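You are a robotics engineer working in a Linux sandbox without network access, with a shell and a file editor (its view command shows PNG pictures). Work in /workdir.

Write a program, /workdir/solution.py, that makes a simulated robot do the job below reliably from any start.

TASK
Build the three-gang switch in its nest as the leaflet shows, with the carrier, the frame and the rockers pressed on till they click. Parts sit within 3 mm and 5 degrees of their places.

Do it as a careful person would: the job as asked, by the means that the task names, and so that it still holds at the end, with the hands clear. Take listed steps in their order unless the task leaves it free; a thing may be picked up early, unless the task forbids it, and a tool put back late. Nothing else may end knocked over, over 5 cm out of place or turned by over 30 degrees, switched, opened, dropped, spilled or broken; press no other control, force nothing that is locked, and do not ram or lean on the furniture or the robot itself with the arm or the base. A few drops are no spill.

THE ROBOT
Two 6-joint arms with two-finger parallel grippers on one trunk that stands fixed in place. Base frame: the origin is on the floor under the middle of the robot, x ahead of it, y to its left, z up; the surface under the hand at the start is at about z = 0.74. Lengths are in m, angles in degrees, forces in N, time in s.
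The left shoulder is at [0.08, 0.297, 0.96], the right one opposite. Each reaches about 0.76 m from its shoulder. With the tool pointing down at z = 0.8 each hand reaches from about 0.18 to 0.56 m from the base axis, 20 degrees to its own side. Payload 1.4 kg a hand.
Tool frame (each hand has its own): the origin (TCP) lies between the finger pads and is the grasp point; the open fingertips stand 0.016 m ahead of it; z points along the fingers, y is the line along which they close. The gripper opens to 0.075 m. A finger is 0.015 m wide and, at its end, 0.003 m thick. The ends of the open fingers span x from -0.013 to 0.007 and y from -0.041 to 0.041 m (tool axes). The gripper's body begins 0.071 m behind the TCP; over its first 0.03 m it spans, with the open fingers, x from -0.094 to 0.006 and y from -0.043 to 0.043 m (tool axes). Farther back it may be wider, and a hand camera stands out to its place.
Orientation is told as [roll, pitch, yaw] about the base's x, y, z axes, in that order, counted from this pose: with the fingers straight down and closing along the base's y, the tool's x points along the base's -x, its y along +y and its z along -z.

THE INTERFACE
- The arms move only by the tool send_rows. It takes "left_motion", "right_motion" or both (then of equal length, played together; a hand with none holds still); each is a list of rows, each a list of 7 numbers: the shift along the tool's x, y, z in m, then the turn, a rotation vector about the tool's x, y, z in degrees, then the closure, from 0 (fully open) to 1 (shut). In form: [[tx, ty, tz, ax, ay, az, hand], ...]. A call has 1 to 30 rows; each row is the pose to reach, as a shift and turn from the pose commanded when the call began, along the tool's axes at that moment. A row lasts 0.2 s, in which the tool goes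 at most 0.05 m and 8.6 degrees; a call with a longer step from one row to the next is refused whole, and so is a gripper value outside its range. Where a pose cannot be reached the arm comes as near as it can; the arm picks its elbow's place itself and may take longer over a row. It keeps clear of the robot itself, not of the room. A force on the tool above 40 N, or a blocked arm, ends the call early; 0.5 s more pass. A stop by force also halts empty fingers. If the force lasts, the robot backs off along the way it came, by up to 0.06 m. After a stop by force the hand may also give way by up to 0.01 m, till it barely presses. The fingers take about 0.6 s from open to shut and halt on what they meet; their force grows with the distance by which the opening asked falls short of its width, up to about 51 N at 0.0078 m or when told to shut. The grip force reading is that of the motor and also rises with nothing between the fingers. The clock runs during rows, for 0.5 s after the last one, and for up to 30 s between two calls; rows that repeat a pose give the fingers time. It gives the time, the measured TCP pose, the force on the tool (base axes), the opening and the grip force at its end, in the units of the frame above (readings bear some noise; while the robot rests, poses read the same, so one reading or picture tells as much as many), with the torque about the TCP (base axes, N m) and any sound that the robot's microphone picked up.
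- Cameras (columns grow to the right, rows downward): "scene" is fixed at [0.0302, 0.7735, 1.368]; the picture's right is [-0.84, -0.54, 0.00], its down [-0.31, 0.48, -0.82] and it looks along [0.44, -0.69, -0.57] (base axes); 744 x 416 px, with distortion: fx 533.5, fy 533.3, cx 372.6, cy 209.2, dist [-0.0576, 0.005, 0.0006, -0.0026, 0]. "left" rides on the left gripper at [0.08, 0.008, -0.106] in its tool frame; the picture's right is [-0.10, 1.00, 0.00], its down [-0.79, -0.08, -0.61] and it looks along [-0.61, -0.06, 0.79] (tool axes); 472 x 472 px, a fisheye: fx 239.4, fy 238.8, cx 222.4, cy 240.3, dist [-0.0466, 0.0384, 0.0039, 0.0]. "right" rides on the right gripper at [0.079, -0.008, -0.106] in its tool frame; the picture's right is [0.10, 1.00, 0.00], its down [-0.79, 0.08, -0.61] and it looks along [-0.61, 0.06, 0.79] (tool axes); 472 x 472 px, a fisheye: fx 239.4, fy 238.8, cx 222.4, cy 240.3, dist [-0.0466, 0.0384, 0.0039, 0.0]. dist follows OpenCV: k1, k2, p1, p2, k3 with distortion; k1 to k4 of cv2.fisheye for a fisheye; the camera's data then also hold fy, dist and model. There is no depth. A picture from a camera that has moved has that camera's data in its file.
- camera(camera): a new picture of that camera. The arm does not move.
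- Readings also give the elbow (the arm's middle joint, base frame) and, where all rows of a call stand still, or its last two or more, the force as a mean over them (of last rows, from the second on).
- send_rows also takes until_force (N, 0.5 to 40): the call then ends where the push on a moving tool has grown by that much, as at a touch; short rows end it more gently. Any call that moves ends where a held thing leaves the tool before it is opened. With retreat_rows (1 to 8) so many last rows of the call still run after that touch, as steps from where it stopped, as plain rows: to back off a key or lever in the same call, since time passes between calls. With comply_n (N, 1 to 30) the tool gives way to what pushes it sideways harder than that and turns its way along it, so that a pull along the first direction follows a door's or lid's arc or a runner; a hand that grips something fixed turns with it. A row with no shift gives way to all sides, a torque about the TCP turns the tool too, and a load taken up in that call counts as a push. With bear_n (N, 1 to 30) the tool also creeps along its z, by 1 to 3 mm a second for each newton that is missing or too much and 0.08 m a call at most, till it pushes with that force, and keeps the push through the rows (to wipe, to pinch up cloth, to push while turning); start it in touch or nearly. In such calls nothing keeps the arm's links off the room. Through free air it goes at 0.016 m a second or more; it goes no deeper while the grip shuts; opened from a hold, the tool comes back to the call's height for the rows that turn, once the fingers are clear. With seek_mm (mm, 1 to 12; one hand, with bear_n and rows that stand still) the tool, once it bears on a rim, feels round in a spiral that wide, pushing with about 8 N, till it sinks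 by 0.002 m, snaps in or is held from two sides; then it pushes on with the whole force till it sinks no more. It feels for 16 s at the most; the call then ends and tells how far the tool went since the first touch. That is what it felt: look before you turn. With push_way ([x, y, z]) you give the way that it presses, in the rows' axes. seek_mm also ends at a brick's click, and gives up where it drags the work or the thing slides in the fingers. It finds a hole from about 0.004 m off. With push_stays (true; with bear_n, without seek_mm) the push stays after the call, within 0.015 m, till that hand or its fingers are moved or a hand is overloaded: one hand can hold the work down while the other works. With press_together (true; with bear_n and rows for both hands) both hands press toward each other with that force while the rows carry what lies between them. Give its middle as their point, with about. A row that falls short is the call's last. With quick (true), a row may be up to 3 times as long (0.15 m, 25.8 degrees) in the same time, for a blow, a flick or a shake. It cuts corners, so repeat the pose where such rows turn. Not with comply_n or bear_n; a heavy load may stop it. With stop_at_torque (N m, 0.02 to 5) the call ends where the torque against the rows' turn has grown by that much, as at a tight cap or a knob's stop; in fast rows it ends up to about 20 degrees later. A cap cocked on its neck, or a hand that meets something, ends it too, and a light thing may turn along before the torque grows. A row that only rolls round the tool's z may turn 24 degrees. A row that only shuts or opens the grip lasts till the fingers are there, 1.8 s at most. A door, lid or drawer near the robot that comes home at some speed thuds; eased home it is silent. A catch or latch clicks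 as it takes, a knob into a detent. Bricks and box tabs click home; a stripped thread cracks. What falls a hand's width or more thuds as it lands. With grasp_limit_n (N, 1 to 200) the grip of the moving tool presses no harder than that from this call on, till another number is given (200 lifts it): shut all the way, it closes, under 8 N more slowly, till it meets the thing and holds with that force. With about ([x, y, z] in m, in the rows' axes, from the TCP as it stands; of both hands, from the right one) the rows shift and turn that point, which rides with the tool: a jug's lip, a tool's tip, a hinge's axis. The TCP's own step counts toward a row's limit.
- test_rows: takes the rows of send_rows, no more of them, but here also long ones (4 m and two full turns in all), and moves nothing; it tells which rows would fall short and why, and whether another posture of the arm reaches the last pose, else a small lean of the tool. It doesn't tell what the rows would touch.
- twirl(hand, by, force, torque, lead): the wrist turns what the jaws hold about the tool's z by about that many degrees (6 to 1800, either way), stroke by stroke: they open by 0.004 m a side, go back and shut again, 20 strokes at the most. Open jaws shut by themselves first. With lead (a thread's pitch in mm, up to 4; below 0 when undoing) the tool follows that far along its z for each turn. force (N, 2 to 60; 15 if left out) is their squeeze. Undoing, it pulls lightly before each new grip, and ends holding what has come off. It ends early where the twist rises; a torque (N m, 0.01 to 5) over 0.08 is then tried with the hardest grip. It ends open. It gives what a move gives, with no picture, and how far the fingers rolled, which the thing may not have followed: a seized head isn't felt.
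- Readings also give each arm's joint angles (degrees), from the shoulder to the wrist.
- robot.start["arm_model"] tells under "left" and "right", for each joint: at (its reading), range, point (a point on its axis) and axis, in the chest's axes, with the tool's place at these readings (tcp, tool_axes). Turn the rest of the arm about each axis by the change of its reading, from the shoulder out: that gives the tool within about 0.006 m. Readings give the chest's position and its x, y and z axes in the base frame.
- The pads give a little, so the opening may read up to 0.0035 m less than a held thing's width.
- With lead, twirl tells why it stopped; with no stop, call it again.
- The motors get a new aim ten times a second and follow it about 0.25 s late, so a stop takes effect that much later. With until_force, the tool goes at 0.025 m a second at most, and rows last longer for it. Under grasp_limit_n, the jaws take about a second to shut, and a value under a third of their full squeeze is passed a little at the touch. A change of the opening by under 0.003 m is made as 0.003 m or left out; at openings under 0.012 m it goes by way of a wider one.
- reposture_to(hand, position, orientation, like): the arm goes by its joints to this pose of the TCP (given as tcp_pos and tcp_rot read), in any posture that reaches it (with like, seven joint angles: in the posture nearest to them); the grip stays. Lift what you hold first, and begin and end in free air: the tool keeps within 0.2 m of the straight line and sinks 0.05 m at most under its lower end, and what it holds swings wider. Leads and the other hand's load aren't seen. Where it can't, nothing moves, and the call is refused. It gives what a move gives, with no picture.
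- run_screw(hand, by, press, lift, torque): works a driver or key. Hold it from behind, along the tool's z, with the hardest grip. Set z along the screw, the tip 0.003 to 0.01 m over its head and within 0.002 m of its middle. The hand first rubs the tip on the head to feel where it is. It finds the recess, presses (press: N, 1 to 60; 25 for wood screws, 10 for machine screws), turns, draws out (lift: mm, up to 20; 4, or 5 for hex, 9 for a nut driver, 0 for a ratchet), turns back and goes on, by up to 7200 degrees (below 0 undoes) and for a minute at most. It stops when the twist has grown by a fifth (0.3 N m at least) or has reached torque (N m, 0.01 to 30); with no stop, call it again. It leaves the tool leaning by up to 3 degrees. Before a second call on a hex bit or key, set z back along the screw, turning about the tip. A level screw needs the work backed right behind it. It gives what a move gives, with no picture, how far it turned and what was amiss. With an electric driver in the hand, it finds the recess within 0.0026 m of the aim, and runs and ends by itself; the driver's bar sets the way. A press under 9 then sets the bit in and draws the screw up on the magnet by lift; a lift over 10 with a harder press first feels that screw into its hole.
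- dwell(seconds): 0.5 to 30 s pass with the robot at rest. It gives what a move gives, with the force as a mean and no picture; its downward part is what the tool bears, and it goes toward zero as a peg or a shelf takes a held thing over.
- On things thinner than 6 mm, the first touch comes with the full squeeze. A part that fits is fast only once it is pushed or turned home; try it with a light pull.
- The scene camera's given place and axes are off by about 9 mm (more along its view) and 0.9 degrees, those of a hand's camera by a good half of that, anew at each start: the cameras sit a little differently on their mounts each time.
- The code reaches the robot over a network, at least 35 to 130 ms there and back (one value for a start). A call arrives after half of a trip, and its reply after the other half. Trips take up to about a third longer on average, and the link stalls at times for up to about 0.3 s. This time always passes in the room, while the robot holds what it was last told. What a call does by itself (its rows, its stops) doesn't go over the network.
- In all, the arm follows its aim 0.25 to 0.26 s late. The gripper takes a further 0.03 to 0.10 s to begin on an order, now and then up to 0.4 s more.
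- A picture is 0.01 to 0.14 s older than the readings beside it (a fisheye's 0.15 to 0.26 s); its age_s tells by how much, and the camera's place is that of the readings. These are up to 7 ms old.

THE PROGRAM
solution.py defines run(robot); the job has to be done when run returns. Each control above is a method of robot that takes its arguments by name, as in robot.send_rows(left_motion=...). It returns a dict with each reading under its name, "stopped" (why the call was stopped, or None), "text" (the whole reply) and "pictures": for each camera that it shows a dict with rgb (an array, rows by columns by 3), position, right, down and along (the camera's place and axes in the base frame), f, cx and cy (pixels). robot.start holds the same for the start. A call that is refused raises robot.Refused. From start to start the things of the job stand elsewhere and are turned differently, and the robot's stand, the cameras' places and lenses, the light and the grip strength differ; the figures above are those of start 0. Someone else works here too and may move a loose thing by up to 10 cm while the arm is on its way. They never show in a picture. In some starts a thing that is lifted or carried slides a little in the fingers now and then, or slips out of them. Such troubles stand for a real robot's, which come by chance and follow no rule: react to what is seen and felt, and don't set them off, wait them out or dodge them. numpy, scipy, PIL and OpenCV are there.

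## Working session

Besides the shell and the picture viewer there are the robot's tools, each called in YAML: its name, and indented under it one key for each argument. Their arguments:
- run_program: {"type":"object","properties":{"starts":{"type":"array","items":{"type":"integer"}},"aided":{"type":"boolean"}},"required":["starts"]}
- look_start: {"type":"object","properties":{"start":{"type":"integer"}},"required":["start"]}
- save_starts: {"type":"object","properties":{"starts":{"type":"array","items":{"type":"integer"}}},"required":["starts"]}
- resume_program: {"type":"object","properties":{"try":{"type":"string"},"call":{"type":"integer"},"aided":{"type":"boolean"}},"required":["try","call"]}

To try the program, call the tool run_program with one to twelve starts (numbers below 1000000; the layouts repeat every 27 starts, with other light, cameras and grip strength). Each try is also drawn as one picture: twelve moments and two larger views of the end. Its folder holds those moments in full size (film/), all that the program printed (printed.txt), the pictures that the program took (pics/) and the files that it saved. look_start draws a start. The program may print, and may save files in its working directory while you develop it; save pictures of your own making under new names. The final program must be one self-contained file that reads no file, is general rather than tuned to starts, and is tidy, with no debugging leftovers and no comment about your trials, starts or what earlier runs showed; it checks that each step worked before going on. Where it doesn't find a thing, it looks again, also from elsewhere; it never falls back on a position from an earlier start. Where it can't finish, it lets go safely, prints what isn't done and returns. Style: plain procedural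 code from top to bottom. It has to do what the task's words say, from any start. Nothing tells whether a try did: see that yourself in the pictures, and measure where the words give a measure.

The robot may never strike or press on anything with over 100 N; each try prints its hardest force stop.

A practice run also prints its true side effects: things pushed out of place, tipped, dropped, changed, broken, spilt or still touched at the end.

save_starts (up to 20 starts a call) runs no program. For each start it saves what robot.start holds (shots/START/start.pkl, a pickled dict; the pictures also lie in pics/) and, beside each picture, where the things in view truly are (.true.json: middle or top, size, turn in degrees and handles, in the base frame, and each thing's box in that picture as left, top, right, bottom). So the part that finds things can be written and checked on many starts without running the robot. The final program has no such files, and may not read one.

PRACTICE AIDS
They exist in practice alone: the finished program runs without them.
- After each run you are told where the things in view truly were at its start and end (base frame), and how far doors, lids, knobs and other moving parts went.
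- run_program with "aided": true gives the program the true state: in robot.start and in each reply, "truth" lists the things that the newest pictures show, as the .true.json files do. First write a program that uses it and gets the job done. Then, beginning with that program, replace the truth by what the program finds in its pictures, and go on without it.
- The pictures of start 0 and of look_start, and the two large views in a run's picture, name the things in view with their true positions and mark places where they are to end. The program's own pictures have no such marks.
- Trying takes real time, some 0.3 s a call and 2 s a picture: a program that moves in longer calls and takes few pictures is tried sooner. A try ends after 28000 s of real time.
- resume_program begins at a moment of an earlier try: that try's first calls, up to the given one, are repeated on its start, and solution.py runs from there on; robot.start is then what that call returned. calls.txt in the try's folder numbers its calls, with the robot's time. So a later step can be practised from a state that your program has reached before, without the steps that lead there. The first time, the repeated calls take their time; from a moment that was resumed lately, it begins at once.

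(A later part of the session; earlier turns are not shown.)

run_program:
  starts: [600,601,602,603,604,605,606,607]

```text
start 600: the program ran to its end; ended at 1606 s after 645 calls; force stops 0; side effects: none; picture: runs/065_start600/film.png
truly, at the start (base frame, m): common bar middle [0.324, 0.401, 0.749], turned -30.0 degrees; neon lamp block middle [0.516, 0.197, 0.749], turned -120.0 degrees; screw terminal middle [0.452, 0.324, 0.749], turned -139.0 degrees; seesaw contact middle [0.452, -0.038, 0.749], turned 174.0 degrees; plunger toggle middle [0.53, -0.05, 0.753], turned 41.0 degrees; screw terminal middle [0.344, 0.133, 0.749], turned 170.0 degrees; seesaw contact middle [0.521, 0.255, 0.749], turned 124.0 degrees; plunger toggle middle [0.658, -0.251, 0.753], turned 87.0 degrees; screw terminal middle [0.602, 0.172, 0.749], turned 112.0 degrees; seesaw contact middle [0.477, 0.193, 0.749], turned 68.0 degrees; plunger toggle middle [0.466, -0.118, 0.753], turned 109.0 degrees; toggle carrier middle [0.48, 0.489, 0.749], turned 155.0 degrees; gold frame middle [0.342, 0.035, 0.75], turned -22.0 degrees; white rocker middle [0.353, -0.101, 0.746], turned 128.0 degrees; white rocker middle [0.432, -0.375, 0.746], turned 55.0 degrees; white rocker middle [0.345, 0.028, 0.746], turned 107.0 degrees
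truly, at the end (base frame, m): toggle carrier middle [0.518, 0.08, 0.769], turned 90.0 degrees; gold frame middle [0.518, 0.08, 0.779], turned -90.0 degrees; white rocker middle [0.518, 0.08, 0.786], turned 91.0 degrees; white rocker middle [0.518, 0.05, 0.786], turned 90.0 degrees; white rocker middle [0.517, 0.11, 0.786], turned 90.0 degrees; frame rest middle [0.508, -0.27, 0.747], turned -90.0 degrees
The switch is built.

start 601: the program ran to its end; ended at 3254 s after 1395 calls; force stops 0; side effects: none; picture: runs/065_start601/film.png
truly, at the start (base frame, m): common bar middle [0.541, -0.176, 0.749], turned 13.0 degrees; neon lamp block middle [0.518, 0.325, 0.749], turned -22.0 degrees; screw terminal middle [0.568, 0.084, 0.749], turned 122.0 degrees; seesaw contact middle [0.487, 0.363, 0.749], turned 57.0 degrees; plunger toggle middle [0.348, -0.039, 0.753], turned 118.0 degrees; screw terminal middle [0.6, 0.28, 0.749], turned -100.0 degrees; seesaw contact middle [0.512, 0.208, 0.749], turned 93.0 degrees; plunger toggle middle [0.731, -0.028, 0.753], turned 124.0 degrees; screw terminal middle [0.669, 0.154, 0.749], turned -42.0 degrees; seesaw contact middle [0.602, 0.238, 0.749], turned -146.0 degrees; plunger toggle middle [0.395, -0.016, 0.753], turned 38.0 degrees; toggle carrier middle [0.521, 0.45, 0.749], turned -20.0 degrees; gold frame middle [0.56, -0.274, 0.744], turned -128.0 degrees; white rocker middle [0.475, -0.114, 0.746], turned 173.0 degrees; white rocker middle [0.434, 0.063, 0.746], turned -49.0 degrees; white rocker middle [0.494, 0.116, 0.746], turned 8.0 degrees
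truly, at the end (base frame, m): common bar middle [0.578, -0.024, 0.759], turned -90.0 degrees; neon lamp block middle [0.518, 0.325, 0.749], turned -22.0 degrees; screw terminal middle [0.568, 0.084, 0.749], turned 122.0 degrees; seesaw contact middle [0.487, 0.363, 0.749], turned 57.0 degrees; plunger toggle middle [0.348, -0.039, 0.753], turned 118.0 degrees; screw terminal middle [0.6, 0.28, 0.749], turned -100.0 degrees; seesaw contact middle [0.512, 0.208, 0.749], turned 93.0 degrees; plunger toggle middle [0.731, -0.028, 0.753], turned 124.0 degrees; screw terminal middle [0.669, 0.154, 0.749], turned -42.0 degrees; seesaw contact middle [0.602, 0.238, 0.749], turned -146.0 degrees; plunger toggle middle [0.395, -0.016, 0.753], turned 38.0 degrees; toggle carrier middle [0.521, 0.45, 0.749], turned -20.0 degrees; gold frame middle [0.56, -0.274, 0.744], turned -128.0 degrees; white rocker middle [0.465, -0.115, 0.746], turned -167.0 degrees; white rocker middle [0.434, 0.063, 0.746], turned -49.0 degrees; white rocker middle [0.494, 0.116, 0.746], turned 8.0 degrees
Not built in: bar 1, contact 1, contact 2, contact 3, terminal 1, terminal 2, terminal 3, lamp 1, carrier 1, toggle 1, toggle 2, toggle 3, frame 1, rocker 1, rocker 2, rocker 3

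start 602: the program ran to its end; ended at 1769 s after 721 calls; force stops 0; side effects: none; picture: runs/065_start602/film.png
truly, at the start (base frame, m): common bar middle [0.362, 0.323, 0.749], turned -127.0 degrees; neon lamp block middle [0.417, 0.297, 0.749], turned 34.0 degrees; screw terminal middle [0.702, 0.43, 0.749], turned 164.0 degrees; seesaw contact middle [0.423, 0.0, 0.749], turned -149.0 degrees; plunger toggle middle [0.463, 0.109, 0.753], turned -147.0 degrees; screw terminal middle [0.583, 0.27, 0.749], turned 53.0 degrees; seesaw contact middle [0.394, 0.07, 0.749], turned 135.0 degrees; plunger toggle middle [0.637, 0.159, 0.753], turned -150.0 degrees; screw terminal middle [0.361, 0.124, 0.749], turned -28.0 degrees; seesaw contact middle [0.537, 0.342, 0.749], turned -136.0 degrees; plunger toggle middle [0.431, -0.051, 0.753], turned -128.0 degrees; toggle carrier middle [0.549, 0.424, 0.749], turned 6.0 degrees; gold frame middle [0.523, -0.302, 0.752], turned -169.0 degrees; white rocker middle [0.58, 0.189, 0.746], turned 82.0 degrees; white rocker middle [0.506, 0.236, 0.746], turned -158.0 degrees; white rocker middle [0.334, 0.08, 0.746], turned -110.0 degrees
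truly, at the end (base frame, m): toggle carrier middle [0.518, 0.08, 0.769], turned -90.0 degrees; gold frame middle [0.518, 0.08, 0.779], turned -90.0 degrees; white rocker middle [0.518, 0.11, 0.786], turned 89.0 degrees; white rocker middle [0.517, 0.05, 0.786], turned 91.0 degrees; white rocker middle [0.518, 0.08, 0.786], turned -90.0 degrees; frame rest middle [0.427, -0.316, 0.747], turned -72.0 degrees
The switch is built.

start 603: the program ran to its end; ended at 1813 s after 731 calls; force stops 0; side effects: none; picture: runs/065_start603/film.png
truly, at the start (base frame, m): common bar middle [0.51, 0.555, 0.749], turned 119.0 degrees; neon lamp block middle [0.639, 0.235, 0.749], turned 142.0 degrees; screw terminal middle [0.593, 0.112, 0.749], turned -104.0 degrees; seesaw contact middle [0.407, 0.085, 0.749], turned 99.0 degrees; plunger toggle middle [0.427, 0.181, 0.753], turned 172.0 degrees; screw terminal middle [0.45, 0.045, 0.749], turned 5.0 degrees; seesaw contact middle [0.363, 0.142, 0.749], turned -15.0 degrees; plunger toggle middle [0.502, -0.143, 0.753], turned -117.0 degrees; screw terminal middle [0.514, 0.352, 0.749], turned -156.0 degrees; seesaw contact middle [0.299, 0.214, 0.749], turned -106.0 degrees; plunger toggle middle [0.603, -0.188, 0.753], turned 110.0 degrees; toggle carrier middle [0.371, 0.387, 0.749], turned -65.0 degrees; gold frame middle [0.372, -0.108, 0.744], turned 64.0 degrees; white rocker middle [0.64, 0.297, 0.746], turned -151.0 degrees; white rocker middle [0.657, 0.139, 0.746], turned -85.0 degrees; white rocker middle [0.535, -0.038, 0.746], turned -136.0 degrees
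truly, at the end (base frame, m): toggle carrier middle [0.518, 0.13, 0.769], turned -90.0 degrees; gold frame middle [0.518, 0.13, 0.779], turned 90.0 degrees; white rocker middle [0.518, 0.1, 0.786], turned 92.0 degrees; white rocker middle [0.518, 0.16, 0.786], turned 91.0 degrees; white rocker middle [0.518, 0.13, 0.786], turned 90.0 degrees; frame rest middle [0.508, -0.22, 0.747], turned -90.0 degrees; switch housing middle [0.518, 0.13, 0.757], turned -90.0 degrees; stripper plate middle [0.393, -0.82, 0.746], turned -93.0 degrees; guide pillar middle [0.568, -0.76, 0.801], turned -90.0 degrees
The switch is built.

start 604: the program ran to its end; ended at 2135 s after 831 calls; force stops 0; side effects: none; picture: runs/065_start604/film.png
truly, at the start (base frame, m): common bar middle [0.527, 0.095, 0.749], turned 73.0 degrees; neon lamp block middle [0.646, 0.279, 0.749], turned 164.0 degrees; screw terminal middle [0.588, 0.291, 0.749], turned -17.0 degrees; seesaw contact middle [0.351, -0.134, 0.749], turned 30.0 degrees; plunger toggle middle [0.376, -0.069, 0.753], turned 161.0 degrees; screw terminal middle [0.5, 0.261, 0.749], turned 109.0 degrees; seesaw contact middle [0.479, 0.042, 0.749], turned 30.0 degrees; plunger toggle middle [0.393, -0.257, 0.753], turned 139.0 degrees; screw terminal middle [0.597, 0.067, 0.749], turned 168.0 degrees; seesaw contact middle [0.385, 0.176, 0.749], turned -59.0 degrees; plunger toggle middle [0.539, -0.187, 0.753], turned 156.0 degrees; toggle carrier middle [0.663, 0.129, 0.749], turned -99.0 degrees; gold frame middle [0.559, -0.489, 0.752], turned -106.0 degrees; white rocker middle [0.682, -0.041, 0.746], turned -41.0 degrees; white rocker middle [0.609, -0.079, 0.746], turned 127.0 degrees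; white rocker middle [0.471, -0.255, 0.746], turned 69.0 degrees
truly, at the end (base frame, m): plunger toggle middle [0.517, -0.101, 0.773], turned 91.0 degrees; plunger toggle middle [0.517, -0.07, 0.773], turned -90.0 degrees; plunger toggle middle [0.518, -0.04, 0.773], turned 89.0 degrees; toggle carrier middle [0.518, -0.07, 0.769], turned -90.0 degrees; gold frame middle [0.518, -0.07, 0.779], turned -90.0 degrees; white rocker middle [0.518, -0.04, 0.786], turned 90.0 degrees; white rocker middle [0.518, -0.1, 0.786], turned 92.0 degrees; white rocker middle [0.518, -0.07, 0.786], turned 90.0 degrees; frame rest middle [0.518, -0.432, 0.747], turned -97.0 degrees; toggle holder middle [0.618, -0.27, 0.751], turned -90.0 degrees
The switch is built.

start 605: the program ran to its end; ended at 1666 s after 682 calls; force stops 0; side effects: none; picture: runs/065_start605/film.png
truly, at the start (base frame, m): common bar middle [0.727, 0.365, 0.749], turned 128.0 degrees; neon lamp block middle [0.314, 0.462, 0.749], turned 52.0 degrees; screw terminal middle [0.406, 0.138, 0.749], turned 110.0 degrees; seesaw contact middle [0.469, 0.252, 0.749], turned 75.0 degrees; plunger toggle middle [0.546, -0.102, 0.753], turned 128.0 degrees; screw terminal middle [0.705, 0.04, 0.749], turned -143.0 degrees; seesaw contact middle [0.368, 0.323, 0.749], turned 53.0 degrees; plunger toggle middle [0.413, -0.095, 0.753], turned 130.0 degrees; screw terminal middle [0.327, 0.251, 0.749], turned -165.0 degrees; seesaw contact middle [0.386, 0.017, 0.749], turned -145.0 degrees; plunger toggle middle [0.601, 0.115, 0.753], turned 0.0 degrees; toggle carrier middle [0.616, 0.236, 0.749], turned 173.0 degrees; gold frame middle [0.54, -0.327, 0.754], turned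 -123.0 degrees; white rocker middle [0.621, 0.042, 0.746], turned -73.0 degrees; white rocker middle [0.664, 0.156, 0.746], turned 25.0 degrees; white rocker middle [0.473, -0.054, 0.746], turned 24.0 degrees
truly, at the end (base frame, m): toggle carrier middle [0.518, 0.08, 0.769], turned 90.0 degrees; gold frame middle [0.518, 0.08, 0.779], turned -90.0 degrees; white rocker middle [0.518, 0.05, 0.786], turned 90.0 degrees; white rocker middle [0.518, 0.11, 0.786], turned -91.0 degrees; white rocker middle [0.518, 0.08, 0.786], turned 90.0 degrees; frame rest middle [0.547, -0.29, 0.747], turned -95.0 degrees
The switch is built.

start 606: the program ran to its end; ended at 2110 s after 848 calls; force stops 0; side effects: none; picture: runs/065_start606/film.png
truly, at the start (base frame, m): common bar middle [0.446, 0.107, 0.749], turned -9.0 degrees; neon lamp block middle [0.491, 0.037, 0.749], turned 122.0 degrees; screw terminal middle [0.585, 0.181, 0.749], turned 57.0 degrees; seesaw contact middle [0.593, 0.11, 0.749], turned -121.0 degrees; plunger toggle middle [0.697, -0.227, 0.753], turned -117.0 degrees; screw terminal middle [0.557, 0.118, 0.749], turned -165.0 degrees; seesaw contact middle [0.538, 0.054, 0.749], turned -53.0 degrees; plunger toggle middle [0.529, -0.349, 0.753], turned -169.0 degrees; screw terminal middle [0.446, 0.009, 0.749], turned 99.0 degrees; seesaw contact middle [0.473, 0.307, 0.749], turned -141.0 degrees; plunger toggle middle [0.564, -0.509, 0.753], turned -173.0 degrees; toggle carrier middle [0.366, 0.01, 0.749], turned 114.0 degrees; gold frame middle [0.352, -0.209, 0.744], turned 48.0 degrees; white rocker middle [0.406, -0.271, 0.746], turned -64.0 degrees; white rocker middle [0.617, -0.02, 0.746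], turned -168.0 degrees; white rocker middle [0.519, -0.185, 0.746], turned -88.0 degrees
truly, at the end (base frame, m): common bar middle [0.536, -0.07, 0.763], turned 90.0 degrees; neon lamp block middle [0.518, -0.114, 0.763], turned 90.0 degrees; screw terminal middle [0.501, -0.039, 0.763], turned 90.0 degrees; seesaw contact middle [0.518, -0.04, 0.763], turned -90.0 degrees; plunger toggle middle [0.518, -0.04, 0.773], turned -90.0 degrees; screw terminal middle [0.5, -0.099, 0.763], turned 90.0 degrees; seesaw contact middle [0.518, -0.1, 0.763], turned 90.0 degrees; plunger toggle middle [0.518, -0.07, 0.773], turned -90.0 degrees; screw terminal middle [0.501, -0.07, 0.763], turned 90.0 degrees; seesaw contact middle [0.518, -0.07, 0.763], turned -91.0 degrees; plunger toggle middle [0.518, -0.1, 0.773], turned -91.0 degrees; toggle carrier middle [0.518, -0.07, 0.769], turned 90.0 degrees; gold frame middle [0.518, -0.07, 0.779], turned 90.0 degrees; white rocker middle [0.518, -0.07, 0.786], turned 90.0 degrees; white rocker middle [0.518, -0.04, 0.786], turned 90.0 degrees; white rocker middle [0.518, -0.1, 0.786], turned -91.0 degrees
The switch is built.

start 607: the program ran to its end; ended at 1693 s after 678 calls; force stops 0; side effects: none; picture: runs/065_start607/film.png
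truly, at the start (base frame, m): common bar middle [0.569, 0.375, 0.749], turned -105.0 degrees; neon lamp block middle [0.505, 0.274, 0.749], turned -93.0 degrees; screw terminal middle [0.506, -0.032, 0.749], turned 123.0 degrees; seesaw contact middle [0.664, 0.404, 0.749], turned 47.0 degrees; plunger toggle middle [0.599, 0.031, 0.753], turned -155.0 degrees; screw terminal middle [0.462, 0.19, 0.749], turned 167.0 degrees; seesaw contact middle [0.589, 0.213, 0.749], turned -5.0 degrees; plunger toggle middle [0.542, -0.14, 0.753], turned 88.0 degrees; screw terminal middle [0.409, 0.122, 0.749], turned 180.0 degrees; seesaw contact middle [0.518, 0.447, 0.749], turned -76.0 degrees; plunger toggle middle [0.32, -0.155, 0.753], turned -44.0 degrees; toggle carrier middle [0.418, 0.491, 0.749], turned -40.0 degrees; gold frame middle [0.527, -0.282, 0.753], turned -89.0 degrees; white rocker middle [0.328, 0.151, 0.746], turned 101.0 degrees; white rocker middle [0.396, 0.051, 0.746], turned 128.0 degrees; white rocker middle [0.414, -0.111, 0.746], turned -95.0 degrees
truly, at the end (base frame, m): toggle carrier middle [0.518, 0.08, 0.769], turned -89.0 degrees; gold frame middle [0.518, 0.08, 0.779], turned 90.0 degrees; white rocker middle [0.518, 0.08, 0.786], turned 90.0 degrees; white rocker middle [0.518, 0.11, 0.786], turned 91.0 degrees; white rocker middle [0.518, 0.05, 0.786], turned -90.0 degrees; frame rest middle [0.508, -0.27, 0.747], turned -90.0 degrees
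The switch is built.
```

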